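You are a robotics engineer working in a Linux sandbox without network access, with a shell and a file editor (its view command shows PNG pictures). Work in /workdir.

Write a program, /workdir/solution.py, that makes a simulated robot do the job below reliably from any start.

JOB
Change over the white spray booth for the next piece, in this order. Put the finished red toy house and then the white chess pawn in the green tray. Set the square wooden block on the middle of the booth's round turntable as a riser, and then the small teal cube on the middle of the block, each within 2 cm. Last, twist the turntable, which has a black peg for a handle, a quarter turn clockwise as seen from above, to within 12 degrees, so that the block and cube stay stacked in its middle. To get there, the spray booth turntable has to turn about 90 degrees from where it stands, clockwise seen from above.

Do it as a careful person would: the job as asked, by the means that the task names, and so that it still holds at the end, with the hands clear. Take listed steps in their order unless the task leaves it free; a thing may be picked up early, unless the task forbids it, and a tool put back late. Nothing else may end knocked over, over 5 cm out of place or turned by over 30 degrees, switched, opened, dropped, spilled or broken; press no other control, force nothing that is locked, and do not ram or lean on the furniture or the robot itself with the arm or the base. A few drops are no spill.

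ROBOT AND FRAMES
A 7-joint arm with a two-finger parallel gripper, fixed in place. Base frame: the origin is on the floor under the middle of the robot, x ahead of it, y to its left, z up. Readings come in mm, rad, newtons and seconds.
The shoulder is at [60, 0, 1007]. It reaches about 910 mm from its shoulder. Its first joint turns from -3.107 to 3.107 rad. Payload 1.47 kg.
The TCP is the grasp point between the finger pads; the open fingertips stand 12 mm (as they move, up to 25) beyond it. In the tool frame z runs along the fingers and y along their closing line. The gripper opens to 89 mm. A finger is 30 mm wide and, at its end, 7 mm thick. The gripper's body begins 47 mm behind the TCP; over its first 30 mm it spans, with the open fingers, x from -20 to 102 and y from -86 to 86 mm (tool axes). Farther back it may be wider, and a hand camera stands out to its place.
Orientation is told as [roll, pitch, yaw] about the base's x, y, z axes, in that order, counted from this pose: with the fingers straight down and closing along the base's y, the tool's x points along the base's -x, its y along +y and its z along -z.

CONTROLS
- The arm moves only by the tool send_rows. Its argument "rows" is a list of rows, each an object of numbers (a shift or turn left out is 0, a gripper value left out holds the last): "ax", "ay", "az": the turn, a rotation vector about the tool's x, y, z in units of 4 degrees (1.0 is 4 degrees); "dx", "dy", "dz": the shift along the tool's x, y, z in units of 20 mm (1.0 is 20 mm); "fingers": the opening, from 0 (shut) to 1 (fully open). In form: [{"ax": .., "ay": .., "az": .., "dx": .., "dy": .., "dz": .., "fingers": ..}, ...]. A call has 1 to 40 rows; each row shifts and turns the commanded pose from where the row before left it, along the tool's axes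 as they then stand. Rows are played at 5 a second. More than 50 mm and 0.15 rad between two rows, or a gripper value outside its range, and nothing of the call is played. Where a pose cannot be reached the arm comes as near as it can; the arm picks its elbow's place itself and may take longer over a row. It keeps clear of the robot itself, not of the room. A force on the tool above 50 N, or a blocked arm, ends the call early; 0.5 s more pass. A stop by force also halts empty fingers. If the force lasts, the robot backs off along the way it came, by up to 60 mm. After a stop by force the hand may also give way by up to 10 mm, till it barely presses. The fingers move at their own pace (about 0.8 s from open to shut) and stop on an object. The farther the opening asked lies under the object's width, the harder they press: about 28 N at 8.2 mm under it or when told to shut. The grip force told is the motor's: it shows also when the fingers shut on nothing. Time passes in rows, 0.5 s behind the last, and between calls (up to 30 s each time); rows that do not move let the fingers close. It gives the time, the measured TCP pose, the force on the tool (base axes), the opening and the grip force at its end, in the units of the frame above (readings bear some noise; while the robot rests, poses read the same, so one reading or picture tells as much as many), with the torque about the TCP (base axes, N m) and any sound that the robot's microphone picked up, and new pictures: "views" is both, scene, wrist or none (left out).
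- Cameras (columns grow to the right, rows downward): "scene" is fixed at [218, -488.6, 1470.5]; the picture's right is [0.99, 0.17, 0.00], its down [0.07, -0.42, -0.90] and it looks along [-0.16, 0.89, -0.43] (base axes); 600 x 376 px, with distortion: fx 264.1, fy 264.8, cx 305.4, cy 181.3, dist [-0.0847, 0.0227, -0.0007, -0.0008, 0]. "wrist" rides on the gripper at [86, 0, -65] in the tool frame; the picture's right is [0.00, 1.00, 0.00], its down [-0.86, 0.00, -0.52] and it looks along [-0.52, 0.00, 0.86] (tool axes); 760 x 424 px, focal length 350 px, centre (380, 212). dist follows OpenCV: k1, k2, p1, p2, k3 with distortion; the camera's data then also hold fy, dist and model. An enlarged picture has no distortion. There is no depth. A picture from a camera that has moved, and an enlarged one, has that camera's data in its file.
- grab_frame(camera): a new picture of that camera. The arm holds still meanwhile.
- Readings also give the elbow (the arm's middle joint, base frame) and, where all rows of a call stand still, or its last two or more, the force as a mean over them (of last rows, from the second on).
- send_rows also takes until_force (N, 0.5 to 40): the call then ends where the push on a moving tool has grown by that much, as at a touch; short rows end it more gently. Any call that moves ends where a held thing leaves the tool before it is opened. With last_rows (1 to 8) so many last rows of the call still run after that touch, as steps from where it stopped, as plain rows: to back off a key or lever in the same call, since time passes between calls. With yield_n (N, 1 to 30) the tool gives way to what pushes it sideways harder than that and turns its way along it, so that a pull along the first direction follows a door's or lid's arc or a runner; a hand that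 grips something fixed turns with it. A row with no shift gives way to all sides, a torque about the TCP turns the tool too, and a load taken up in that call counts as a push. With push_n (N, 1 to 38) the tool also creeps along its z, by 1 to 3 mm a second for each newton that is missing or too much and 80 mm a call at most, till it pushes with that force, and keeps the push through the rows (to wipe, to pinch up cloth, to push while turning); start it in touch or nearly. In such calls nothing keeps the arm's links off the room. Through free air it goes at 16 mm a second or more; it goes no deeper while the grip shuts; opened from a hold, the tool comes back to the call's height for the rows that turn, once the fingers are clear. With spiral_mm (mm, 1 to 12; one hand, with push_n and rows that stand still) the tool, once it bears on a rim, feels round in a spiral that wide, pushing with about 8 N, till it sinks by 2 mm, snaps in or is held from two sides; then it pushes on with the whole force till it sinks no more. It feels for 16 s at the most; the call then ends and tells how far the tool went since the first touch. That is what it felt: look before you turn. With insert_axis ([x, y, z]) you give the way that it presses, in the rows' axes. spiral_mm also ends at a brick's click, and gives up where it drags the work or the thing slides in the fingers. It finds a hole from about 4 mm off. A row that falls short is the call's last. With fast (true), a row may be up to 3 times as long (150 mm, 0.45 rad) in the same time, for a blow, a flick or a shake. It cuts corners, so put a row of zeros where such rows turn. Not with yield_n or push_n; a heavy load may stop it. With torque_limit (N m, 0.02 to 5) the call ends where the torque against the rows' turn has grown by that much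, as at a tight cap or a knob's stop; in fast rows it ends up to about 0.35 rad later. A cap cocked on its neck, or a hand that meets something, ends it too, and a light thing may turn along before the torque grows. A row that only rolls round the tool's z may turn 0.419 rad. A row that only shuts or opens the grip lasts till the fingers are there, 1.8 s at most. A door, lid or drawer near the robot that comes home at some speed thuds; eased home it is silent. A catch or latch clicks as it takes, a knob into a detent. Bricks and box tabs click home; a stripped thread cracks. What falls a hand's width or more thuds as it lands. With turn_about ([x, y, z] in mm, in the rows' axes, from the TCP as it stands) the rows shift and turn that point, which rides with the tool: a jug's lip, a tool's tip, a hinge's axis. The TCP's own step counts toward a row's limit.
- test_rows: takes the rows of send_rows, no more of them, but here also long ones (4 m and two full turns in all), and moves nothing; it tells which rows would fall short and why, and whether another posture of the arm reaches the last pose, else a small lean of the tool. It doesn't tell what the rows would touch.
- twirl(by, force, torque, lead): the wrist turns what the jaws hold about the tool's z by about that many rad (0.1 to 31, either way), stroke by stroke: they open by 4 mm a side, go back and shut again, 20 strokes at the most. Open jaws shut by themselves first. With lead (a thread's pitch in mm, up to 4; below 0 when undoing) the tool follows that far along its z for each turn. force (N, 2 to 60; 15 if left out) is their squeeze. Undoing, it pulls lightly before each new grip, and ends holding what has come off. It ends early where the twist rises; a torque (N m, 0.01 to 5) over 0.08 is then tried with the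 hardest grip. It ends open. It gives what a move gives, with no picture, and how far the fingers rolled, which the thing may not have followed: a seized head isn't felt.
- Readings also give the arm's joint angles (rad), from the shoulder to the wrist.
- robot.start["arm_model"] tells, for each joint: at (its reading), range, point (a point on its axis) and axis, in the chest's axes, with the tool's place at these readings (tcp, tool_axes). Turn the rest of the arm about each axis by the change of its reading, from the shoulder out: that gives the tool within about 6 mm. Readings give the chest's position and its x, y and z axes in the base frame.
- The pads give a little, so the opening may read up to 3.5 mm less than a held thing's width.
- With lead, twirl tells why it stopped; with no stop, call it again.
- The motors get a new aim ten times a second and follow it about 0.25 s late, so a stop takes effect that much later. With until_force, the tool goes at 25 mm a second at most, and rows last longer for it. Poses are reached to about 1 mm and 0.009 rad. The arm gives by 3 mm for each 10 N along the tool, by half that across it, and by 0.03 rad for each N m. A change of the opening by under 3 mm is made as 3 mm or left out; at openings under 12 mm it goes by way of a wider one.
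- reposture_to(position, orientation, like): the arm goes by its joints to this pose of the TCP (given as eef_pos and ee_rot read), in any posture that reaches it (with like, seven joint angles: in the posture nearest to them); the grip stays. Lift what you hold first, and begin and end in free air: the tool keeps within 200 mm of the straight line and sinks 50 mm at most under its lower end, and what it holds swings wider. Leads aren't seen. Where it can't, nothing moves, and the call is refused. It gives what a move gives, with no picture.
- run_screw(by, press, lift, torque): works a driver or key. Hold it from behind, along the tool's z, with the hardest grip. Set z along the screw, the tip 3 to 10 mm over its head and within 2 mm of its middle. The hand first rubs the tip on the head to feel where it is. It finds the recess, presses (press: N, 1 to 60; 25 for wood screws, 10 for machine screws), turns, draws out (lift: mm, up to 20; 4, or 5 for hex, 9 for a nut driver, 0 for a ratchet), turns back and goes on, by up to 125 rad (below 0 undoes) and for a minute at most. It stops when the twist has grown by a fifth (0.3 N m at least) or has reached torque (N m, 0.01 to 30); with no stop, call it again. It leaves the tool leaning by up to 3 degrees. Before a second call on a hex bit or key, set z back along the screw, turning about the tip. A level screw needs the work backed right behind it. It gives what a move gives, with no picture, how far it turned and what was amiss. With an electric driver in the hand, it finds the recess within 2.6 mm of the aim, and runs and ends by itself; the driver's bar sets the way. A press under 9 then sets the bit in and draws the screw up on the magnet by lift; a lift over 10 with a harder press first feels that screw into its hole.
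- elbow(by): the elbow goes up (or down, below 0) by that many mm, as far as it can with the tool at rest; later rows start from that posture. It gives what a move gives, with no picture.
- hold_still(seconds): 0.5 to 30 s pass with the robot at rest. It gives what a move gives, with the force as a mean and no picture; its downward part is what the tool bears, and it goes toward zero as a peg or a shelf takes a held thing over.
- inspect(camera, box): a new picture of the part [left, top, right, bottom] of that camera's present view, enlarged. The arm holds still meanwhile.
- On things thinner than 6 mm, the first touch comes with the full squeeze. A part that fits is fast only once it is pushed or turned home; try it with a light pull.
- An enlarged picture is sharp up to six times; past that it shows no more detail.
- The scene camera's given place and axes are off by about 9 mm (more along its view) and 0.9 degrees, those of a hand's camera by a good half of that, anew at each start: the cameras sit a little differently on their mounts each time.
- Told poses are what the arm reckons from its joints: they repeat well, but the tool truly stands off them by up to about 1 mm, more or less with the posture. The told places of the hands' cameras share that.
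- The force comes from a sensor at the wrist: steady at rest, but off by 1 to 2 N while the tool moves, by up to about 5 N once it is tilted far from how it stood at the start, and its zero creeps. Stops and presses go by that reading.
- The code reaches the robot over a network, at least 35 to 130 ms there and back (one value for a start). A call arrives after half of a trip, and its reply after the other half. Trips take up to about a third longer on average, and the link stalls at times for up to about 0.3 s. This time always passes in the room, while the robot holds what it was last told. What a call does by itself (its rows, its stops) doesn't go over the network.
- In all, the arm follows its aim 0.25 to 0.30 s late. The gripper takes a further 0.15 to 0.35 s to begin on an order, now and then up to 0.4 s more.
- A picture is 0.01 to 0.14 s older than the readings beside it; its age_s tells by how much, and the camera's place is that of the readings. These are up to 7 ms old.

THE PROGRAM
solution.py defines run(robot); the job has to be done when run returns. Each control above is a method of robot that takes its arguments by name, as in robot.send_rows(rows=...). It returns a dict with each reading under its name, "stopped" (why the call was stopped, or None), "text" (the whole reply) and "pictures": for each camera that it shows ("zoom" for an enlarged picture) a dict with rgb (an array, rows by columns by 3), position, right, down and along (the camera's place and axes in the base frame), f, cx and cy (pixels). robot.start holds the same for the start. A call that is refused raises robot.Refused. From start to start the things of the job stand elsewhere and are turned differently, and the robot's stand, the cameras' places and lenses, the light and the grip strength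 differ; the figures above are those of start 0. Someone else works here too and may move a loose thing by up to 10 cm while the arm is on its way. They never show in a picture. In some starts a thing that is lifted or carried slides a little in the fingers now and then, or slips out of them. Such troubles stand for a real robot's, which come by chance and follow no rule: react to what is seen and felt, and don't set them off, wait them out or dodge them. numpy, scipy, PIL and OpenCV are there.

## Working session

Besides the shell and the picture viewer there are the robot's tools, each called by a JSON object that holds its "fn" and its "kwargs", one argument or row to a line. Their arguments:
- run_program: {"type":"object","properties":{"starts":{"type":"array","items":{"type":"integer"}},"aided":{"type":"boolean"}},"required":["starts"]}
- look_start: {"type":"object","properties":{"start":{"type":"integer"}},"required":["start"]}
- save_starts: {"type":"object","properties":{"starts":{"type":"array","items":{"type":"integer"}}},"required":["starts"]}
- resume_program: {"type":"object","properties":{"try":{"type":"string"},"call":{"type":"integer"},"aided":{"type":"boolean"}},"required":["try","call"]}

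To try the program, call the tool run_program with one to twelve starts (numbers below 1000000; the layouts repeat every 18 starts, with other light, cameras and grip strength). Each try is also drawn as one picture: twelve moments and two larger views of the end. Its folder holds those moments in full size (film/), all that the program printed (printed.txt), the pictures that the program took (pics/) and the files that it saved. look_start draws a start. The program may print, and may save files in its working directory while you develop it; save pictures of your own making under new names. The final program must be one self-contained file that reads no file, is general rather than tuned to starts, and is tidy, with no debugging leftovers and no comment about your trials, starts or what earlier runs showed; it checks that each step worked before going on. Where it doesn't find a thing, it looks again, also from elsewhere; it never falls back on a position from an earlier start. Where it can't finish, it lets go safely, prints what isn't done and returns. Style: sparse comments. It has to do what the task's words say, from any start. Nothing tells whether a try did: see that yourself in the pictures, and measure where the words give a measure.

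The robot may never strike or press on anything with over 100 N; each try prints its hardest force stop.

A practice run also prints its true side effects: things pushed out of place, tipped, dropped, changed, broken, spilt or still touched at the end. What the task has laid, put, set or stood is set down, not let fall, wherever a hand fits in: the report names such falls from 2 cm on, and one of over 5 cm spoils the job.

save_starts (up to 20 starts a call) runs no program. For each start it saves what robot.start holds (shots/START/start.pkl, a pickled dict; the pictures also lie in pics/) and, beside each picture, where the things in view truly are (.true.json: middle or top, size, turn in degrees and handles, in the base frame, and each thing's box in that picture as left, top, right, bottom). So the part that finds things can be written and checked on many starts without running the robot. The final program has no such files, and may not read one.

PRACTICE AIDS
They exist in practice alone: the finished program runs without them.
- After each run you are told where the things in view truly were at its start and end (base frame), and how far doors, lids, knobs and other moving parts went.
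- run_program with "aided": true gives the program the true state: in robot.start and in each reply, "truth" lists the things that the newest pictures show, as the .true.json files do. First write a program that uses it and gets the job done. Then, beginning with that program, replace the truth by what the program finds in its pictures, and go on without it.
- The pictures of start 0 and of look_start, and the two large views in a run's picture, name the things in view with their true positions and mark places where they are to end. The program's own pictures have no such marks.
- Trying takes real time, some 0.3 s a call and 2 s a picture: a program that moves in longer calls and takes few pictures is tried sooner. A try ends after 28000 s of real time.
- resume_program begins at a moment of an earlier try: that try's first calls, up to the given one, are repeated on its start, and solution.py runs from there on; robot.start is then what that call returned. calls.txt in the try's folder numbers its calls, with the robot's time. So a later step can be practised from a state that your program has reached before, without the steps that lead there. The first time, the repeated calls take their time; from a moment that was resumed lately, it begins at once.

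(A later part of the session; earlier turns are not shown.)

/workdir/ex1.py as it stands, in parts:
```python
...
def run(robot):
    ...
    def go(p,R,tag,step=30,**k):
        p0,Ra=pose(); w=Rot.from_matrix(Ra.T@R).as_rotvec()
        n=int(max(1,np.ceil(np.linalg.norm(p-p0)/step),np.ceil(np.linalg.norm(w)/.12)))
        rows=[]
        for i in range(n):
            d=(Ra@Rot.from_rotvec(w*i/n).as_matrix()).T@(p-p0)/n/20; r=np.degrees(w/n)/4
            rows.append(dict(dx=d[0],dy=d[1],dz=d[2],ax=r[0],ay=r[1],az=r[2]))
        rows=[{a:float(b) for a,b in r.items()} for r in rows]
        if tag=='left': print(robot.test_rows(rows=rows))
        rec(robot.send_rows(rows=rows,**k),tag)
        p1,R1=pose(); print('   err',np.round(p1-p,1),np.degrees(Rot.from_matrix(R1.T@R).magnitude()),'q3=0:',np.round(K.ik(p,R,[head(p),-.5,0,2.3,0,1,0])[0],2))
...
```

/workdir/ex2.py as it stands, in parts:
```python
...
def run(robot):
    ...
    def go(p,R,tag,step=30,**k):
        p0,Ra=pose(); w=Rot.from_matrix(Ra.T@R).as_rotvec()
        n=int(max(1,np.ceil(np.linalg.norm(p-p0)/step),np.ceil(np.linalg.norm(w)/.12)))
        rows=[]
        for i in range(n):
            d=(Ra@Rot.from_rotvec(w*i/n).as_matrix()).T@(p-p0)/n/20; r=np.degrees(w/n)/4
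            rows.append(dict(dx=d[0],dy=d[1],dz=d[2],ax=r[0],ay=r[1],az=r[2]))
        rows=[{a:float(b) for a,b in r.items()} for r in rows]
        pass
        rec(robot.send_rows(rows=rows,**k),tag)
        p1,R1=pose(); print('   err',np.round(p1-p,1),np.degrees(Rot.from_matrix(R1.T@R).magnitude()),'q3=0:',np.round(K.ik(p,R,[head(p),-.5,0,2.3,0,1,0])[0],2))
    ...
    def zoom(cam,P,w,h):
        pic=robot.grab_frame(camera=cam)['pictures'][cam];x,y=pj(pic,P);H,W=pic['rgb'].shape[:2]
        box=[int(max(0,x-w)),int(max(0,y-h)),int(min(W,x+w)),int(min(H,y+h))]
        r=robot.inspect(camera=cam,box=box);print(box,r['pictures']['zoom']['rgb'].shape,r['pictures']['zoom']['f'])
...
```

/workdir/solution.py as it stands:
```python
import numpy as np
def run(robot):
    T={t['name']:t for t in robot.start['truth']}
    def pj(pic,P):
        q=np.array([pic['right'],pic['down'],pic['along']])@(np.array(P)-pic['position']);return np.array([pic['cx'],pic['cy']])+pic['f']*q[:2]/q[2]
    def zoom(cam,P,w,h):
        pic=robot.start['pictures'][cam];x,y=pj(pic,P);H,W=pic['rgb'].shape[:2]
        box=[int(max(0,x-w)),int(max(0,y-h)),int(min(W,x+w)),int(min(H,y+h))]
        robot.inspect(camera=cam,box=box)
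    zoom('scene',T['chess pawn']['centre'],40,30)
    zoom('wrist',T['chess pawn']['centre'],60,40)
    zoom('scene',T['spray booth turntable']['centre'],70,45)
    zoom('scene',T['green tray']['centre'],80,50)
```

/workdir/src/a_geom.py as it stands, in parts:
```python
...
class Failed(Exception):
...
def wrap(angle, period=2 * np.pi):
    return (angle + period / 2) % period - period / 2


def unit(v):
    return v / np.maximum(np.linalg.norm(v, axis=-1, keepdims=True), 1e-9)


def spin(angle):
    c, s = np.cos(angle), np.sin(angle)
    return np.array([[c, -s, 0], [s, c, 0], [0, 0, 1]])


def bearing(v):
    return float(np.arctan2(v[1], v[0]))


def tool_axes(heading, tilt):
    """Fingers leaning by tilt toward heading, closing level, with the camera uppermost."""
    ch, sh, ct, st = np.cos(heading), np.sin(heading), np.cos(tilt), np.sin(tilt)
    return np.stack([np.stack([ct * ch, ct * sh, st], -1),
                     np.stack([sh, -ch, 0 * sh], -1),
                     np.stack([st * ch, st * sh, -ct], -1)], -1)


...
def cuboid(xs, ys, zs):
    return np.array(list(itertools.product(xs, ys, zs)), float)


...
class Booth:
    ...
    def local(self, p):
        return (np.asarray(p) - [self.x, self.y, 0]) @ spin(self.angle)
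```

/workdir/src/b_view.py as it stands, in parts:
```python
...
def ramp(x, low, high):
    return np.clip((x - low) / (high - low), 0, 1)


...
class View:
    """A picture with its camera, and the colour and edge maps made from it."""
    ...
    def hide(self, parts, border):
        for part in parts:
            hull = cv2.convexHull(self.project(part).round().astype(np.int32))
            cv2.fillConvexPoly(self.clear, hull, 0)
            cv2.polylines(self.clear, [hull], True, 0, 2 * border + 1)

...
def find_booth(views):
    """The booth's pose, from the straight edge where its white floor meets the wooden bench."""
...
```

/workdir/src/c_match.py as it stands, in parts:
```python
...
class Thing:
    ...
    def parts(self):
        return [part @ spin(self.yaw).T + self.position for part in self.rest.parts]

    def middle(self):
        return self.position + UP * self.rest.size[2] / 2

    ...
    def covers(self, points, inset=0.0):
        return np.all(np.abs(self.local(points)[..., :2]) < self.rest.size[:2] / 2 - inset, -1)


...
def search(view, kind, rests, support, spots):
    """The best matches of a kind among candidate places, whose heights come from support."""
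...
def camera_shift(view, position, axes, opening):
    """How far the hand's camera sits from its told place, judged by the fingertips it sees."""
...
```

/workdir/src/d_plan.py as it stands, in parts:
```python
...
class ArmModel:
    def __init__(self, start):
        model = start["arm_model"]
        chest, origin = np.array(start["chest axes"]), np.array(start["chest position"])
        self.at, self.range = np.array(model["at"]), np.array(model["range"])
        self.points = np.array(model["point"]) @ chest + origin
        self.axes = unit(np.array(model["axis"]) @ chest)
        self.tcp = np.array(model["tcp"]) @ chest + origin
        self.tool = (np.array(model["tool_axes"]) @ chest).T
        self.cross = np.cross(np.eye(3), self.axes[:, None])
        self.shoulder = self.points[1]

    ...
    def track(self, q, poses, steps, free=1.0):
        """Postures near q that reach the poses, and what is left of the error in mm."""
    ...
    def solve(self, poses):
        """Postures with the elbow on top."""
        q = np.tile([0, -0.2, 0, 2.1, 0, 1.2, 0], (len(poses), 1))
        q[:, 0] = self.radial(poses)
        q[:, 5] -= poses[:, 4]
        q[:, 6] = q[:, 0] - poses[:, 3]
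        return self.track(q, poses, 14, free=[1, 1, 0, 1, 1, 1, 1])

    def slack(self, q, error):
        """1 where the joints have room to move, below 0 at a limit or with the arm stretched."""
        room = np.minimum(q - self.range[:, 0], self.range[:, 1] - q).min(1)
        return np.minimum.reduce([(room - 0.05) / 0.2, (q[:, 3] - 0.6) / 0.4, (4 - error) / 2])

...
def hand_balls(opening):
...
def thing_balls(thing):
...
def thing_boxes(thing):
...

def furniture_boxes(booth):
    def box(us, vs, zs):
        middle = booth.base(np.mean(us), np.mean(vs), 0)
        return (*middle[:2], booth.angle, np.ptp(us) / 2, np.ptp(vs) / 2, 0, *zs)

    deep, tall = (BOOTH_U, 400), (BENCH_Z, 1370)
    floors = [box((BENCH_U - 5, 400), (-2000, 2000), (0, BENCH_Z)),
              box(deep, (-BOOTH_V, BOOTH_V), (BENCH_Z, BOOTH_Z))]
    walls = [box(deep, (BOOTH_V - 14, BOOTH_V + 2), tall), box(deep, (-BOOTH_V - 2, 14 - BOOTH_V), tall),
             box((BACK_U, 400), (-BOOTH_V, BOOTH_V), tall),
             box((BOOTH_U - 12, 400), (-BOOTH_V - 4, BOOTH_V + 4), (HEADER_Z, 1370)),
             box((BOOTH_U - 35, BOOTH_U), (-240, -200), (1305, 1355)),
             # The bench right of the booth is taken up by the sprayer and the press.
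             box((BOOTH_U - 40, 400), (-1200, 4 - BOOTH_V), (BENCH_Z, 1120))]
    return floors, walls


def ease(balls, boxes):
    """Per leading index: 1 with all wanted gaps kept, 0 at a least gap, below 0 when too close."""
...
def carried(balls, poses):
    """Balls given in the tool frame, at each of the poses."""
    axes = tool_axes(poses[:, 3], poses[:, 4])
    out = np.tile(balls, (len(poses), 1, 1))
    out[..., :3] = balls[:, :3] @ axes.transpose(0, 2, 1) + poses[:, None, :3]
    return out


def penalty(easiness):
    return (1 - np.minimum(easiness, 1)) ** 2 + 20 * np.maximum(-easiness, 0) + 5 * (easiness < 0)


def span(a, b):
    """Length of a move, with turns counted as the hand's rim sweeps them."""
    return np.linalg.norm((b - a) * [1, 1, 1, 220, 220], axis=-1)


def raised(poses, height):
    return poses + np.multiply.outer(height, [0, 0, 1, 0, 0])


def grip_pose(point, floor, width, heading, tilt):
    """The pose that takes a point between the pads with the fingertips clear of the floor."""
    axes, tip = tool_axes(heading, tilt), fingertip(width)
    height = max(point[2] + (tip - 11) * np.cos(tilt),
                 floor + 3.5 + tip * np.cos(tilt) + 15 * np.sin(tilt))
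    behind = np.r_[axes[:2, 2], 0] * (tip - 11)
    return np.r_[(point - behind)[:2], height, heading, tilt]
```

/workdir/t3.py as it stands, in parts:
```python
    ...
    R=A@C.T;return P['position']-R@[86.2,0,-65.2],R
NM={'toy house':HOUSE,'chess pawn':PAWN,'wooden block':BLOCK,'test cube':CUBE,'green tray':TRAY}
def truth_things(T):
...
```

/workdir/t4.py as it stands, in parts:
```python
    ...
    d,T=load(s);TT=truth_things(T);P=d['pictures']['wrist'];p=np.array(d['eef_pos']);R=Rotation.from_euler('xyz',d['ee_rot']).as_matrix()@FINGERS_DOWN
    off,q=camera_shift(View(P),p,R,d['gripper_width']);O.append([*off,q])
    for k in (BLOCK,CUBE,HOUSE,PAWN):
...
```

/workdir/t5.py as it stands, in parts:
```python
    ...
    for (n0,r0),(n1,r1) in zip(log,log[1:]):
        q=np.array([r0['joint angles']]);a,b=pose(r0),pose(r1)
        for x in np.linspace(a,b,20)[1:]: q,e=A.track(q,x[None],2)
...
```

View /workdir/start0/pics/000_scene.png

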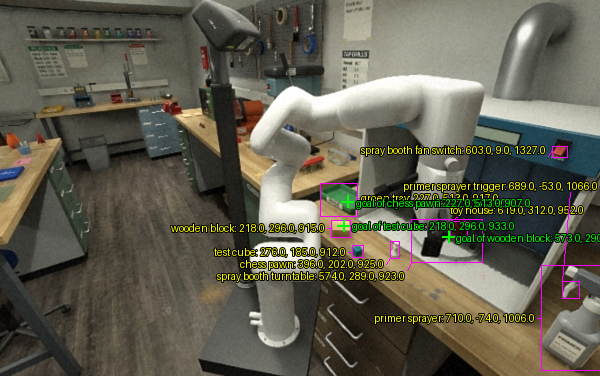

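View /workdir/start0/pics/000_wrist.png

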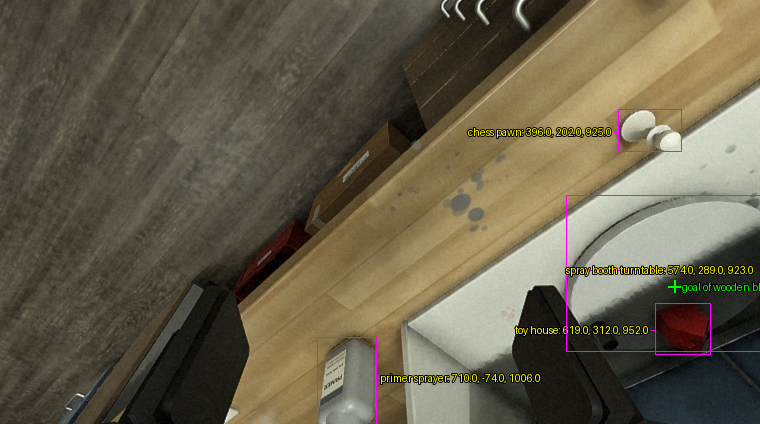

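```bash
cd /workdir && python3 - <<'EOF'
import re
p='src/d_plan.py'; s=open(p).read()
s=s.replace('''def furniture_boxes(booth):
''','''def furniture_boxes(booth, doubt):
    """Floors and walls; the side walls are thickened by the doubt in the booth's place."""
''')
s=s.replace('''    walls = [box(deep, (BOOTH_V - 14, BOOTH_V + 2), tall), box(deep, (-BOOTH_V - 2, 14 - BOOTH_V), tall),
             box((BACK_U, 400), (-BOOTH_V, BOOTH_V), tall),
             box((BOOTH_U - 12, 400), (-BOOTH_V - 4, BOOTH_V + 4), (HEADER_Z, 1370)),
             box((BOOTH_U - 35, BOOTH_U), (-240, -200), (1305, 1355)),
             # The bench right of the booth is taken up by the sprayer and the press.
             box((BOOTH_U - 40, 400), (-1200, 4 - BOOTH_V), (BENCH_Z, 1120))]
''','''    side = np.array([BOOTH_V - 14 - doubt, BOOTH_V + 2 + doubt])
    walls = [box(deep, side, tall), box(deep, -side, tall),
             box((BACK_U, 400), (-BOOTH_V, BOOTH_V), tall),
             box((BOOTH_U - 12, 400), (-side[1], side[1]), (HEADER_Z, 1370)),
             box((BOOTH_U - 35, BOOTH_U), (-240 - doubt, -200 + doubt), (1305, 1355)),
             # The bench right of the booth is taken up by the sprayer and the press.
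             box((BOOTH_U - 40, 400), (-1200, 4 - BOOTH_V + doubt), (BENCH_Z, 1120))]
''')
open(p,'w').write(s)
EOF
cat > src/e_planner.py <<'EOF'


def turned(poses, centre, angle):
    """Poses turned about an upright axis."""
    out = np.array(poses, float)
    out[..., :3] = (out[..., :3] - centre) @ spin(angle).T + centre
    out[..., 3] += angle
    return out


def between(corners, step):
    """Poses along a chain of straight moves, at most a step apart, without the first."""
    return np.vstack([np.linspace(a, b, int(span(a, b) // step) + 2)[1:]
                      for a, b in zip(corners, corners[1:])])


def disc(centre, radius):
    grid = np.mgrid[-radius:radius + 1:2, -radius:radius + 1:2].reshape(2, -1).T
    return grid[np.hypot(*grid.T) <= radius] + centre[:2]


class Scene:
    """Where the booth and the things were last seen."""

    def __init__(self, booth):
        self.booth, self.doubt, self.things = booth, 90.0, {}

    def centre(self):
        return self.booth.base(0, 0, TABLE_Z)

    def boxes(self, without=()):
        return [box for kind, thing in self.things.items() if kind not in without
                for box in thing_boxes(thing)]

    def support(self, kind, spots):
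        """The height at which a thing of that kind would stand at each spot, or NaN."""
        spots = np.c_[spots[:, :2], np.zeros(len(spots))]
        u, v, _ = self.booth.local(spots).T
        if kind is TABLE:
            return np.full(len(spots), TABLE_Z - TABLE.rests[0].size[2])
        if kind is PEG:
            return np.where(np.abs(np.hypot(u, v) - PEG_ORBIT) < 8, TABLE_Z, np.nan)
        z = np.where((u > BOOTH_U) & (np.abs(v) < BOOTH_V), BOOTH_Z, BENCH_Z)
        z[np.hypot(u, v) < TABLE_R] = TABLE_Z
        if kind is not TRAY:
            for under in (TRAY, BLOCK):
                thing = self.things.get(under)
                if thing and under is not kind:
                    top = thing.position[2] + TRAY_FLOOR if under is TRAY else thing.top()
                    z[thing.covers(spots)] = top
        return np.where((u < BENCH_U - 10) | (u > BACK_U + 100), np.nan, z)


@dataclass
class Grip:
    thing: Thing
    pose: np.ndarray
    width: float
    opening: float
    cost: float = 0.0

    def load(self):
        """The gripped thing as balls in the tool frame."""
        balls = thing_balls(self.thing)
        balls[:, :3] = (balls[:, :3] - self.pose[:3]) @ tool_axes(*self.pose[3:])
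        return balls

    def thing_at(self, pose):
        turn = pose[3] - self.pose[3]
        position = pose[:3] + spin(turn) @ (self.thing.position - self.pose[:3])
        return Thing(self.thing.kind, self.thing.rest, position, self.thing.yaw + turn)


class Planner:
    """Chooses poses and paths that keep the arm off the furniture and the things."""

    HOVER, UNSAFE = 62.0, 5.0

    def __init__(self, arm, scene):
        self.arm, self.scene, self.random = arm, scene, np.random.default_rng(0)

    def hand_cost(self, poses, opening, load=None, floor=None, without=()):
        """With a floor the fingertips work just above it; without, they pass over all things."""
        floors, walls = furniture_boxes(self.scene.booth, self.scene.doubt)
        body, tips = hand_balls(opening)
        tips = tips if load is None else np.vstack([tips, load])
        boxes = floors + walls + self.scene.boxes(without)
        if floor is None:
            tips[:, 5] += 8
            near = boxes + [(0, 0, 0, 3000, 3000, 0, 0, BENCH_Z + 45)]
        else:
            near = [box for box in boxes if box[7] > floor + 1]
        return penalty(ease(carried(body, poses), boxes)) + penalty(ease(carried(tips, poses), near))

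    def arm_cost(self, q, error):
        floors, walls = furniture_boxes(self.scene.booth, self.scene.doubt)
        return penalty(self.arm.slack(q, error)) + penalty(ease(self.arm.balls(q), floors + walls))

    def landing_cost(self, poses, opening, load, floor, without):
        """The cost of coming straight down onto each pose."""
        hand = [self.hand_cost(raised(poses, height), opening, load, floor, without)
                for height in (0, 25)]
        hand.append(self.hand_cost(raised(poses, self.HOVER), opening, load, None, without))
        cost = np.max(hand, 0)
        hopeful = np.argsort(cost)[:400]
        arm = np.full(len(poses), 2 * self.UNSAFE)
        arm[hopeful] = np.max([self.arm_cost(*self.arm.solve(raised(poses[hopeful], height)))
                               for height in (0, self.HOVER)], 0)
        return cost + arm + 0.08 * (poses[:, 3] - self.arm.radial(poses)) ** 2

    def grips(self, thing):
        """The safe ways to take a thing, best first."""
        radial, grips = self.arm.radial(thing.position), []
        for (axis, width, point), spare in itertools.product(thing.rest.grips, (26, 14)):
            turns = np.arange(0, 360, 15) if thing.rest.period == 0 else np.array([-90, 90])
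            headings = radial + wrap(thing.yaw + axis + turns * DEG - radial)
            options = cuboid(headings, np.arange(10, 61, 5) * DEG, (0, -1, 1))
            point, opening = thing.position + spin(thing.yaw) @ point, min(width + spare, OPEN)
            poses = np.array([grip_pose(point + spin(heading)[:, 0] * slide * width / 5,
                                        thing.position[2], width, heading, tilt)
                              for heading, tilt, slide in options])
            costs = self.landing_cost(poses, opening, None, thing.position[2], [thing.kind])
            liking = 0.3 * np.abs(options[:, 2]) + (poses[:, 4] - 0.45) ** 2 + 0.25 * (spare < 20)
            grips += [Grip(thing, pose, width, opening, cost + like)
                      for pose, cost, like in zip(poses, costs, liking) if cost < self.UNSAFE]
        return sorted(grips, key=lambda grip: grip.cost)

    def placing(self, grip, spots):
        """The best pose to set a gripped thing down at one of the spots (x, y, z, cost)."""
        radial, offset = self.arm.radial(spots[0]), grip.pose[:3] - grip.thing.position
        poses = np.array([[*spot[:3] + spin(heading - grip.pose[3]) @ offset, heading, grip.pose[4]]
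                          for spot in spots for heading in radial + np.arange(-90, 91, 12) * DEG])
        costs = self.landing_cost(poses, grip.width + 14, grip.load(), spots[0, 2], [grip.thing.kind])
        total = (costs + np.repeat(spots[:, 3], len(poses) // len(spots))
                 + 0.04 * (poses[:, 3] - grip.pose[3]) ** 2)
        best = np.argmin(np.where(costs < self.UNSAFE, total, np.inf))
        return (total[best], poses[best]) if costs[best] < self.UNSAFE else (np.inf, None)

    def best_grip(self, thing, rest_of_job):
        """The grip that is best together with what has to be done with it."""
        tried, best = set(), (np.inf, None)
        for grip in self.grips(thing):
            if grip.cost < best[0] and grip.pose[4] not in tried:
                tried.add(grip.pose[4])
                best = min(best, (grip.cost + rest_of_job(grip), grip), key=lambda pair: pair[0])
        return best[1]

    def stroke(self, peg, angle):
        """The best grip on the peg for turning the turntable by that angle, or None."""
        grips, centre = self.grips(peg), self.scene.centre()
        if not grips:
            return None
        arcs = np.array([turned([grip.pose for grip in grips], centre, share * angle)
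                         for share in (0.33, 0.67, 1)])
        costs = np.max([self.landing_cost(poses, 42, None, TABLE_Z, [PEG, BLOCK, CUBE])
                        for poses in arcs], 0)
        best = np.argmin(np.where(costs < self.UNSAFE, costs + [grip.cost for grip in grips], np.inf))
        return grips[best] if costs[best] < self.UNSAFE else None

    def viewpoints(self, point, distance, camera, here, opening, load, used):
        """Poses that show a point from about that far, best first, unlike the used ones."""
        position, axes = camera
        headings = self.arm.radial(point) + np.arange(-105, 106, 15) * DEG
        options = np.array(list(itertools.product(
            headings, np.arange(10, 61, 10) * DEG, (0.85, 1, 1.2), (-0.3, -0.1))))
        heading, tilt, reach, row = options.T
        tool = tool_axes(heading, tilt)
        rays = (tool @ unit(axes[2] + row[:, None] * axes[1])[..., None])[..., 0]
        eyes = point - rays * (reach * distance)[:, None]
        poses = np.c_[eyes - tool @ position, heading, tilt]
        sight = np.linspace(point, eyes, 8, axis=1)[:, 2:]
        sight = np.dstack([sight, np.broadcast_to([0, 0, 60], sight.shape)])
        costs = (self.hand_cost(poses, opening, load) + self.arm_cost(*self.arm.solve(poses)))
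        total = (2 * costs + penalty(ease(sight, furniture_boxes(self.scene.booth, 0)[1]))
                 + 2 * (np.arccos(-rays[:, 2]) - 0.4) ** 2 + 3 * (reach - 1) ** 2
                 + 0.1 * (heading - self.arm.radial(poses)) ** 2 + span(here, poses) / 1000)
        if load is not None:
            total += 3 * (row > -0.2) + self.carrying_cost(poses)
        for pose in used:
            total += 2 * np.exp(-(span(pose, poses) / 130) ** 2)
        return [poses[k] for k in np.argsort(total)[:3] if costs[k] < self.UNSAFE]

    def carrying_cost(self, poses):
        """Things are carried low, and not out over the edge of the bench."""
        u, _, z = np.moveaxis(self.scene.booth.local(poses[..., :3]), -1, 0)
        return (z - BENCH_Z) / 200 + 2 * ramp(BENCH_U + 70 - u, 0, 70) ** 2

    def path_costs(self, joints, corners, steps, opening, load):
        """The cost at each step of each chain of straight moves, as the arm would follow it."""
        poses = np.concatenate([corners[:1]] + [np.linspace(a, b, steps + 1)[1:]
                                                for a, b in zip(corners, corners[1:])])
        q, postures, errors = np.tile(joints, (poses.shape[1], 1)), [], []
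        for stage in poses:
            q, error = self.arm.track(q, stage, 2)
            postures.append(q)
            errors.append(error)
        costs = (self.arm_cost(np.vstack(postures), np.hstack(errors))
                 + self.hand_cost(np.vstack(poses), opening, load))
        return poses, costs.reshape(poses.shape[:2])

    def routes(self, here, joints, goal, opening, load):
        """Safe chains of straight moves to the goal: the direct one, then ones by two stations."""
        mean, steps = np.linspace(here, goal, 4), int(np.clip(span(here, goal) / 70 + 2, 3, 12))
        costs = self.path_costs(joints, mean[:, None], steps, opening, load)[1][:, 0]
        allowed = max(self.UNSAFE, costs[0] + 0.5)
        if costs.max() < min(allowed, max(costs[0], costs[-1]) + 0.1):
            yield np.array([here, goal])
        for width in (1, 2, 3):
            spread = np.outer([0, 1, 1, 0], [30, 30, 30, 0.2, 0.15]) * width
            best = mean = np.linspace(here, goal, 4)
            for _ in range(3 + width):
                corners = mean[:, None] + spread[:, None] * self.random.standard_normal((4, 70, 5))
                corners[:, 0], corners[:, 1] = best, mean
                poses, costs = self.path_costs(joints, corners, steps, opening, load)
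                total = costs[1:].max(0) + 2 * costs.mean(0) + span(corners[1:], corners[:-1]).sum(0) / 500
                if load is not None:
                    total += self.carrying_cost(poses).mean(0)
                order = np.argsort(total)
                best, elite = corners[:, order[0]], corners[:, order[:10]]
                mean, spread = elite.mean(1), 0.7 * elite.std(1) + 0.25 * spread
            if costs[:, order[0]].max() < allowed:
                yield best
EOF
cat > src/f_job.py <<'EOF'


# ---------------------------------------------------------------- acting

class Setback(Exception):
    """A step did not work this time; the job looks again and has another go."""


class Hand:
    """The robot's calls, and what they last told."""

    def __init__(self, robot):
        self.robot, self.arm, self.grip = robot, ArmModel(robot.start), None
        self.note(robot.start)
        picture = robot.start["pictures"]["wrist"]
        self.camera = ((picture["position"] - self.position) @ self.axes,
                       np.array([picture[key] for key in ("right", "down", "along")]) @ self.axes)

    def note(self, reply):
        self.position, self.joints = np.array(reply["eef_pos"]), np.array(reply["joint angles"])
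        self.axes = Rotation.from_euler("xyz", reply["ee_rot"]).as_matrix() @ FINGERS_DOWN
        self.width, self.stopped = reply["gripper_width"], reply.get("stopped")
        about = self.arm.radial(self.position) - self.joints[6]
        heading = about + wrap(bearing(self.axes[:, 1]) + np.pi / 2 - about)
        self.pose = np.r_[self.position, heading, np.arctan2(self.axes[2, 0], -self.axes[2, 2])]

    def load(self):
        return self.grip.load() if self.grip else None

    def rows(self, poses):
        rows, position, axes = [], self.position, self.axes
        for pose in poses:
            wanted = tool_axes(*pose[3:])
            shift = (pose[:3] - position) @ axes / 20
            turn = Rotation.from_matrix(axes.T @ wanted).as_rotvec() / (4 * DEG)
            rows.append(dict(zip(("dx", "dy", "dz", "ax", "ay", "az"), np.r_[shift, turn].tolist())))
            position, axes = pose[:3], wanted
        return rows

    def reaches(self, corners):
        poses = between(corners, span(corners[1:], corners[:-1]).sum() / 20 + 20)
        return "every row is in reach" in self.robot.test_rows(rows=self.rows(poses))["text"]

    def follow(self, corners, step, **limits):
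        """Moves through the poses in straight lines; False if something stopped the arm."""
        poses = between([self.pose, *corners], step)
        for first in range(0, len(poses), 40):
            self.note(self.robot.send_rows(rows=self.rows(poses[first:first + 40]), **limits))
            if self.stopped or self.dropped():
                return False
        return True

    def fingers(self, opening):
        if abs(opening - self.width) > 3:
            self.note(self.robot.send_rows(rows=[{"fingers": min(opening / OPEN, 1.0)}]))

    def dropped(self):
        return self.grip is not None and self.width < 0.3 * self.grip.width

    def picture(self):
        self.note(self.robot.hold_still(seconds=0.5))
        return self.robot.grab_frame(camera="wrist")["pictures"]["wrist"]

    def finger_parts(self):
        return [part @ self.axes.T + self.position for part in finger_parts(self.width)]


class Job:
    # Places (u, v) from which, taken together, the whole work area is seen.
    STATIONS = ((0, 0), (-230, 170), (-150, 390), (-230, -170), (-230, 0), (60, 150), (60, -150),
                (-230, -350), (-10, 400))

    def __init__(self, robot):
        self.hand = Hand(robot)
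        self.scene = self.planner = self.goal_angle = None
        self.shifts, self.centres, self.overview = [], [], []
        self.seen, self.lost = set(), {TABLE, PEG, TRAY, BLOCK, CUBE, HOUSE, PAWN}

    # Moving

    def go(self, goal):
        hand = self.hand
        for _ in range(2):
            for corners in self.planner.routes(hand.pose, hand.joints, goal, hand.width, hand.load()):
                if hand.reaches(corners):
                    break
            else:
                raise Setback("no free path")
            hand.follow(corners[1:], 20 if hand.grip else 28)
            self.check_hold()
            if span(hand.pose, goal) < 8:
                return
        raise Setback("the arm did not get there")

    def rise(self, height):
        self.hand.follow([raised(self.hand.pose, height)], 10)
        self.check_hold()

    def check_hold(self):
        hand = self.hand
        if hand.dropped():
            thing, hand.grip = hand.grip.thing_at(hand.pose), None
            thing.position[2] = np.nan_to_num(
                self.scene.support(thing.kind, thing.position[None])[0], nan=BENCH_Z)
            self.scene.things[thing.kind] = thing
            self.lost.add(thing.kind)
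            self.seen.clear()
            hand.fingers(OPEN)
            raise Setback(f"the {thing.kind.name} slipped out")

    # Looking

    def view(self):
        hand = self.hand
        picture = hand.picture()
        if not hand.grip and len(self.shifts) < 4:
            shift, confidence = camera_shift(View(picture), hand.position, hand.axes, hand.width)
            if confidence > 0.78:
                self.shifts.append(shift)
        view = View(picture, hand.axes @ np.median(self.shifts or [np.zeros(3)], 0))
        view.hide(hand.finger_parts(), 6 if self.shifts else 25)
        if hand.grip:
            view.hide(hand.grip.thing_at(hand.pose).parts(), 18)
        return view

    def match(self, view, kind, rests, spots, least):
        found = search(view, kind, rests, lambda at: self.scene.support(kind, at), spots)
        found = [thing for thing in found if thing.score > least]
        return max(found, key=lambda thing: thing.score + 0.08 * (thing.rest is kind.rests[0]),
                   default=None)

    def observe(self):
        """Takes a picture and brings the scene up to date with it."""
        view, scene = self.view(), self.scene
        self.seen = set()
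        if len(self.centres) < 3 and not self.hand.grip:
            table = self.match(view, TABLE, TABLE.rests, disc(scene.centre(), 14 + 2 * scene.doubt), 0.45)
            if table:
                self.centres.append(table.position)
                table.position = np.mean(self.centres, 0)
                scene.booth, scene.doubt = Booth(*table.position[:2], scene.booth.angle), 0.0
                scene.things[TABLE] = table
                self.lost.discard(TABLE)
                self.seen.add(TABLE)
        if TABLE in self.lost:
            return view
        for kind in (PEG, TRAY, BLOCK, CUBE, HOUSE, PAWN):
            old = scene.things.get(kind)
            if kind in self.lost:
                new = self.match(view, kind, kind.rests, disc(scene.centre(), 620), 0.5)
            elif old:
                new = self.match(view, kind, [old.rest], disc(old.position, 10), 0.42)
                if not new or new.score < 0.6:
                    new = self.match(view, kind, kind.rests, disc(old.position, 130),
                                     new.score + 0.15 if new else 0.55) or new
            else:
                continue
            if new:
                scene.things[kind] = new
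                self.lost.discard(kind)
                self.seen.add(kind)
        return view

    def look_at(self, point, distance, used):
        hand = self.hand
        for pose in self.planner.viewpoints(point, distance, hand.camera, hand.pose, hand.width,
                                            hand.load(), used):
            used.append(pose)
            try:
                self.go(pose)
            except Setback:
                continue
            return self.observe()
        return None

    def find(self, kind):
        """Looks where the thing was, then from other sides, then everywhere, until it is seen."""
        self.seen.discard(kind)
        old, used = self.scene.things.get(kind), []
        stations = [self.scene.booth.base(u, v, BENCH_Z + 20) for u, v in self.STATIONS]
        looks = [(old.middle(), distance) for distance in (230, 300)] if old else []
        if old:
            stations.sort(key=lambda point: np.linalg.norm(point - old.position))
        for point, distance in looks + [(point, 300) for point in stations * 2]:
            self.look_at(point, distance, used)
            if kind in self.seen:
                return self.scene.things[kind]
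            if len(used) > 1:
                self.lost.add(kind)
        raise Failed(f"the {kind.name} was not found")

    def survey(self):
        hand = self.hand
        first = View(hand.robot.start["pictures"]["wrist"])
        first.hide(hand.finger_parts(), 25)
        views = [first]
        booth = find_booth(views)
        if booth is None:
            raise Failed("the booth was not found")
        self.scene = Scene(booth)
        self.planner = Planner(hand.arm, self.scene)
        used = []
        for u, v in self.STATIONS * 2:
            if not self.lost:
                break
            view = self.look_at(self.scene.booth.base(u, v, BENCH_Z + 20), 310, used)
            views += [view] if view else []
            hand.note(hand.robot.elbow(by=200))
            booth = find_booth(views) or booth
            known = booth if TABLE in self.lost else self.scene.booth
            self.scene.booth = Booth(known.x, known.y, booth.angle)
        if self.lost:
            raise Failed("not found: " + ", ".join(sorted(kind.name for kind in self.lost)))
        self.goal_angle = self.peg_angle() - np.pi / 2

    # Judging

    def peg_angle(self):
        return bearing(self.scene.things[PEG].position - self.scene.centre())

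    def done(self, kind, within=12.0):
        things = self.scene.things
        thing = things.get(kind)
        if thing is None or kind in self.lost:
            return False
        if kind is PEG:
            return abs(wrap(self.peg_angle() - self.goal_angle)) < within * 0.4 * DEG
        if kind in (HOUSE, PAWN):
            return bool(things[TRAY].covers(thing.position, 8)) and thing.position[2] < BENCH_Z + 15
        if kind is CUBE and not self.done(BLOCK, 18):
            return False
        miss = thing.position - self.destination(kind)[0, :3]
        return thing.rest is kind.rests[0] and np.hypot(*miss[:2]) < within and abs(miss[2]) < 5

    def destination(self, kind):
        """Spots (x, y, z, cost) where a thing may be set down."""
        scene = self.scene
        if kind is BLOCK:
            return np.r_[scene.centre(), 0][None]
        if kind is CUBE:
            block = scene.things[BLOCK]
            return np.r_[block.position[:2], block.top(), 0][None]
        tray = scene.things[TRAY]
        grid = cuboid(np.arange(-60, 61, 20), (-22, 0, 22), [TRAY_FLOOR])
        spots = grid @ spin(tray.yaw).T + tray.position
        u, v, _ = scene.booth.local(spots).T
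        overhang = ramp(np.maximum(BENCH_U - u, v - BENCH_V), -50, -10)
        return np.c_[spots, 3 * overhang + ((np.abs(grid[:, 0]) - 35) / 80) ** 2 + (grid[:, 1] / 60) ** 2]

    # Handling

    def take(self, kind, choose):
        """Hovers over a thing, aims by a last picture, goes down and shuts the fingers on it."""
        hand, scene, hover = self.hand, self.scene, Planner.HOVER
        for _ in range(4):
            grip = choose(self.find(kind) if kind in self.lost else scene.things[kind])
            if grip is None:
                self.find(kind)
                raise Setback(f"no room to take the {kind.name}")
            before = dict(scene.things)
            self.go(raised(grip.pose, hover))
            self.observe()
            if kind not in self.seen:
                self.find(kind)
                continue
            thing = scene.things[kind]
            turn = wrap(thing.yaw - grip.thing.yaw, min(thing.rest.period, np.pi) or 1e-9)
            moved = max(np.linalg.norm(scene.things[k].position - before[k].position) for k in before)
            if moved < 9 and abs(turn) < 10 * DEG and thing.rest is grip.thing.rest:
                break
        else:
            raise Setback(f"the {kind.name} was not seen well")
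        grip.pose = turned(grip.pose, grip.thing.position, turn)
        grip.pose[:3] += thing.position - grip.thing.position
        grip.thing = thing
        hand.fingers(grip.opening)
        hand.follow([raised(grip.pose, hover - 8)], 10)
        if hand.follow([grip.pose], 5, until_force=7):
            hand.fingers(0)
            if -7 < hand.width - grip.width < 5:
                return grip
            hand.fingers(grip.opening)
        self.withdraw(grip.pose[2])
        self.find(kind)
        raise Setback(f"the {kind.name} was missed")

    def withdraw(self, height):
        hand = self.hand
        self.rise(height + Planner.HOVER - hand.position[2])
        hand.fingers(OPEN)
        self.observe()

    def pick(self, kind):
        planner, spots = self.planner, self.destination(kind)
        self.hand.grip = self.take(kind, lambda thing: planner.best_grip(
            thing, lambda grip: planner.placing(grip, spots)[0]))
        del self.scene.things[kind]
        self.rise(Planner.HOVER)

    def set_down(self, pose):
        """From above the pose, lowers the held thing until it touches, and lets go."""
        hand = self.hand
        clear = hand.follow([raised(pose, 16)], 4, until_force=5)
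        if clear:
            hand.follow([raised(pose, -12)], 1.2, until_force=4)
        self.check_hold()
        if not clear and hand.position[2] > pose[2] + 22:
            self.rise(pose[2] + Planner.HOVER - hand.position[2])
            raise Setback("something is in the way")
        grip, hand.grip = hand.grip, None
        self.scene.things[grip.thing.kind] = grip.thing_at(pose)
        hand.fingers(grip.width + 14)
        self.withdraw(hand.position[2])

    def place(self, kind):
        hand, scene = self.hand, self.scene
        base = {BLOCK: TABLE, CUBE: BLOCK}.get(kind, TRAY)
        if base is not TABLE:
            self.find(base)
        for _ in range(3):
            if not hand.grip or (kind is CUBE and not self.done(BLOCK, 18)):
                raise Setback("the scene has changed")
            before, pose = dict(scene.things), self.planner.placing(hand.grip, self.destination(kind))[1]
            if pose is None:
                raise Setback(f"no room to set the {kind.name} down")
            self.go(raised(pose, Planner.HOVER))
            self.observe()
            if max(np.linalg.norm(scene.things[k].position - before[k].position) for k in before) < 10:
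                break
        self.set_down(pose)
        if kind not in self.seen:
            self.find(kind)

    def turn_table(self):
        hand, planner = self.hand, self.planner
        remaining = lambda: wrap(self.goal_angle - self.peg_angle())
        share = 1.0 if planner.stroke(self.scene.things[PEG], remaining()) else 0.5
        grip = self.take(PEG, lambda peg: planner.stroke(peg, share * remaining()))
        angle, peg = share * remaining(), grip.thing.position
        centre = peg - PEG_ORBIT * unit(peg - self.scene.centre())
        start = hand.pose
        hand.follow([turned(start, centre, a) for a in np.linspace(0, angle, int(abs(angle) / 0.045) + 2)[1:]], 20)
        angle = hand.pose[3] - start[3]
        for thing in self.scene.things.values():
            if thing.position[2] > TABLE_Z - 1:
                thing.position = turned(np.r_[thing.position, 0, 0], centre, angle)[:3]
                thing.yaw += angle
        hand.fingers(grip.opening)
        self.withdraw(hand.position[2])
        self.find(PEG)

    def work(self):
        self.survey()
        for _ in range(24):
            undone = self.undone()
            try:
                if not undone:
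                    for kind in (TRAY, HOUSE, PAWN, PEG, BLOCK, CUBE):
                        if kind not in self.seen:
                            self.find(kind)
                    if not self.undone():
                        return
                elif undone[0] is PEG:
                    self.turn_table()
                else:
                    if not self.hand.grip:
                        self.pick(undone[0])
                    self.place(undone[0])
            except Setback as setback:
                reason = setback
        raise Failed(reason)

    def undone(self):
        return [kind for kind in (HOUSE, PAWN, BLOCK, CUBE, PEG) if not self.done(kind)]


def run(robot):
    job = Job(robot)
    try:
        job.work()
    except Failed as failure:
        print("Not finished:", failure, [kind.name for kind in job.undone()])
EOF
cat > z_dev.py <<'EOF'


# ---- DEV
import time as _time, traceback as _tb
np.set_printoptions(suppress=True, precision=1, linewidth=200)
_NM = {'toy house': HOUSE, 'chess pawn': PAWN, 'wooden block': BLOCK, 'test cube': CUBE, 'green tray': TRAY}
_G = dict(truth={}, n=0, pics=0)
def _fp(p):
    b = _G['job'].scene.booth
    return f"{b.local(p[:3]).round()} h{np.degrees(p[3]-b.angle):.0f} t{np.degrees(p[4]):.0f}"
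class _Robot:
    def __init__(s, r): s._r = r; s.start = r.start; s.Refused = r.Refused; s._t(r.start)
    def _t(s, rep):
        for t in rep.get('truth') or []: _G['truth'][t['name']] = t
    def __getattr__(s, k):
        f = getattr(s._r, k)
        def g(**a):
            _G['n'] += 1
            rep = f(**a); s._t(rep)
            if k == 'grab_frame' or k == 'inspect': _G['pics'] += 1
            if k == 'test_rows' and 'every row is in reach' not in rep['text']: print('   test_rows:', rep['text'][:300])
            if k in ('send_rows', 'elbow'):
                o = {x: y for x, y in a.items() if x != 'rows'}
                print(f"   #{_G['n']} {k} n={len(a.get('rows', []))} {o} t={rep['t']} z={rep['eef_pos'][2]} w={rep['gripper_width']} F={rep['wrist_force']} q={np.round(rep['joint angles'], 2).tolist()}", rep['stopped'] or '')
            return rep
        return g
def _wrap(cls, name, pre=None, post=None):
    f = getattr(cls, name)
    def g(self, *a, **k):
        if pre: pre(self, *a, **k)
        t = _time.process_time()
        try: r = f(self, *a, **k)
        except Setback as e:
            if not getattr(e, 'told', 0): print('!! SETBACK', name, e); e.told = 1
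            raise
        if post: post(self, r, _time.process_time() - t, *a, **k)
        return r
    setattr(cls, name, g)
def _obs(j, r, dt):
    T = _G['truth']; l = f"  pic{_G['pics']} {dt:.1f}s"
    for k in j.seen:
        t = j.scene.things[k]; l += f" | {k.name}{k.rests.index(t.rest) or ''} {t.score:.2f} {j.scene.booth.local(t.position).round().astype(int)}"
        tr = None
        for n, kk in _NM.items():
            if kk is k and n in T: tr = np.array(T[n]['centre'][:2]); yaw = T[n]['yaw']
        if 'spray booth turntable' in T:
            if k is TABLE: tr = np.array(T['spray booth turntable']['pivot'][:2])
            if k is PEG: tr = np.array(T['spray booth turntable']['handles'][0][:2])
        if tr is not None:
            l += f" e{j.scene.booth.local(np.r_[t.position[:2] - tr + [j.scene.booth.x, j.scene.booth.y], 0])[:2]}"
            if t.rest.period: l += f" {np.degrees(wrap(t.yaw - yaw * DEG, min(np.pi, t.rest.period))):.0f}"
    print(l)
_wrap(Job, 'observe', post=_obs)
_wrap(Job, 'go', pre=lambda j, g: print('  go', _fp(g)), post=lambda j, r, dt, g: dt > 2 and print(f'   planned {dt:.1f}s'))
for _n in ('pick', 'place', 'find'): _wrap(Job, _n, pre=lambda j, k, _n=_n: print(_n.upper(), k.name))
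_wrap(Job, 'turn_table', pre=lambda j: print('TURN', np.degrees(wrap(j.goal_angle - j.peg_angle()))))
_wrap(Job, 'survey', post=lambda j, r, dt: print('SURVEY', j.scene.booth, np.degrees(j.scene.booth.angle), 'goal', np.degrees(j.goal_angle - j.scene.booth.angle), 'shifts', np.array(j.shifts).tolist().__len__(), np.round(np.median(j.shifts or [np.zeros(3)], 0), 1)))
_wrap(Job, '__init__', post=lambda j, r, dt, rob: _G.update(job=j))
_wrap(Planner, 'best_grip', post=lambda p, g, dt, *a: g and print(f'  grip {_fp(g.pose)} w{g.width} o{g.opening} cost {g.cost:.2f} {dt:.1f}s'))
_run = run
def run(robot):
    _G.update(truth={}, n=0, pics=0)
    import io, contextlib
    buf = io.StringIO()
    try:
        with contextlib.redirect_stdout(buf): _run(_Robot(robot))
    except Exception: buf.write(_tb.format_exc())
    open('log.txt', 'w').write(buf.getvalue())
    L = buf.getvalue().splitlines()
    print('\n'.join([l[:160] for l in L if l.startswith(('!!', 'Not', 'Traceback'))][:8]))
    print(f"calls {_G['n']} pics {_G['pics']} cpu {_time.process_time():.0f}")
EOF
cat > mk.sh <<'EOF'
#!/bin/bash
cd /workdir; cat src/[a-y]_*.py > solution.py; [ "$1" = final ] || cat z_dev.py >> solution.py; python3 -m py_compile solution.py
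EOF
chmod +x mk.sh; ./mk.sh
```

```text
(no output)
```

{"fn": "run_program", "kwargs": {
  "starts": [13],
  "aided": true
}}

```text
start 13: the program ran to its end; ended at 1300 s after 772 calls; force stops 0; side effects: none; picture: runs/011_start13/film.png
truly, at the start (base frame, mm): toy house middle [608.0, 205.0, 952.0], turned 180.0 degrees; green tray middle [473.0, 534.0, 917.0], turned -92.0 degrees; chess pawn middle [460.0, -81.0, 925.0], turned 63.0 degrees; wooden block middle [401.0, 361.0, 915.0], turned -116.0 degrees; spray booth turntable top top [660.0, 150.0, 930.0], turned -90.0 degrees; test cube middle [414.0, 233.0, 912.0], turned 39.0 degrees; spray booth turntable middle [660.0, 149.0, 923.0], turned to 0.0 degrees (shut 0.0, open 360.0); spray booth fan switch middle [483.0, -70.0, 1327.0], turned to -0.0 degrees (shut 0.0, open 50.0)
truly, at the end (base frame, mm): toy house middle [472.0, 518.0, 926.0], turned -174.0 degrees; green tray middle [473.0, 534.0, 917.0], turned -92.0 degrees; chess pawn middle [460.0, -81.0, 925.0], turned 63.0 degrees; wooden block middle [401.0, 361.0, 915.0], turned -116.0 degrees; spray booth turntable top top [660.0, 150.0, 930.0], turned -90.0 degrees; test cube middle [414.0, 233.0, 912.0], turned 39.0 degrees; spray booth turntable middle [660.0, 149.0, 923.0], turned to -0.0 degrees (shut 0.0, open 360.0); spray booth fan switch middle [483.0, -70.0, 1327.0], turned to -0.0 degrees (shut 0.0, open 50.0); primer sprayer trigger middle [500.0, -237.0, 1066.0], turned to -0.0 degrees (shut 0.0, open 20.0); primed drawer middle [537.0, 299.0, 719.0], slid to 0.0 (shut 0.0, open 380.0)
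truly, parts that move: spray booth turntable turns from 0 (shut) to 360 (open) degrees: 0 at the start, 0 to 0 on the way, -0 at the end; spray booth fan switch turns from 0 (shut) to 50 (open) degrees: -0 at the start, -0 to -0 on the way, -0 at the end; primed drawer slides from 0 (shut) to 380 (open) mm: 0 at the start, 0 to 0 on the way, 0 at the end; moulds drawer slides from 0 (shut) to 380 (open) mm: 0 at the start, 0 to 0 on the way, 0 at the end; primer sprayer trigger turns from 0 (shut) to 20 (open) degrees: -0 at the start, -0 to -0 on the way, -0 at the end
!! SETBACK pick the pawn was not seen well
!! SETBACK pick the pawn was missed
!! SETBACK pick the pawn was not seen well
!! SETBACK pick the pawn was not seen well
!! SETBACK pick the pawn was not seen well
!! SETBACK pick no room to take the pawn
!! SETBACK pick the pawn was not seen well
!! SETBACK pick the pawn was not seen well
calls 772 pics 188 cpu 627
```

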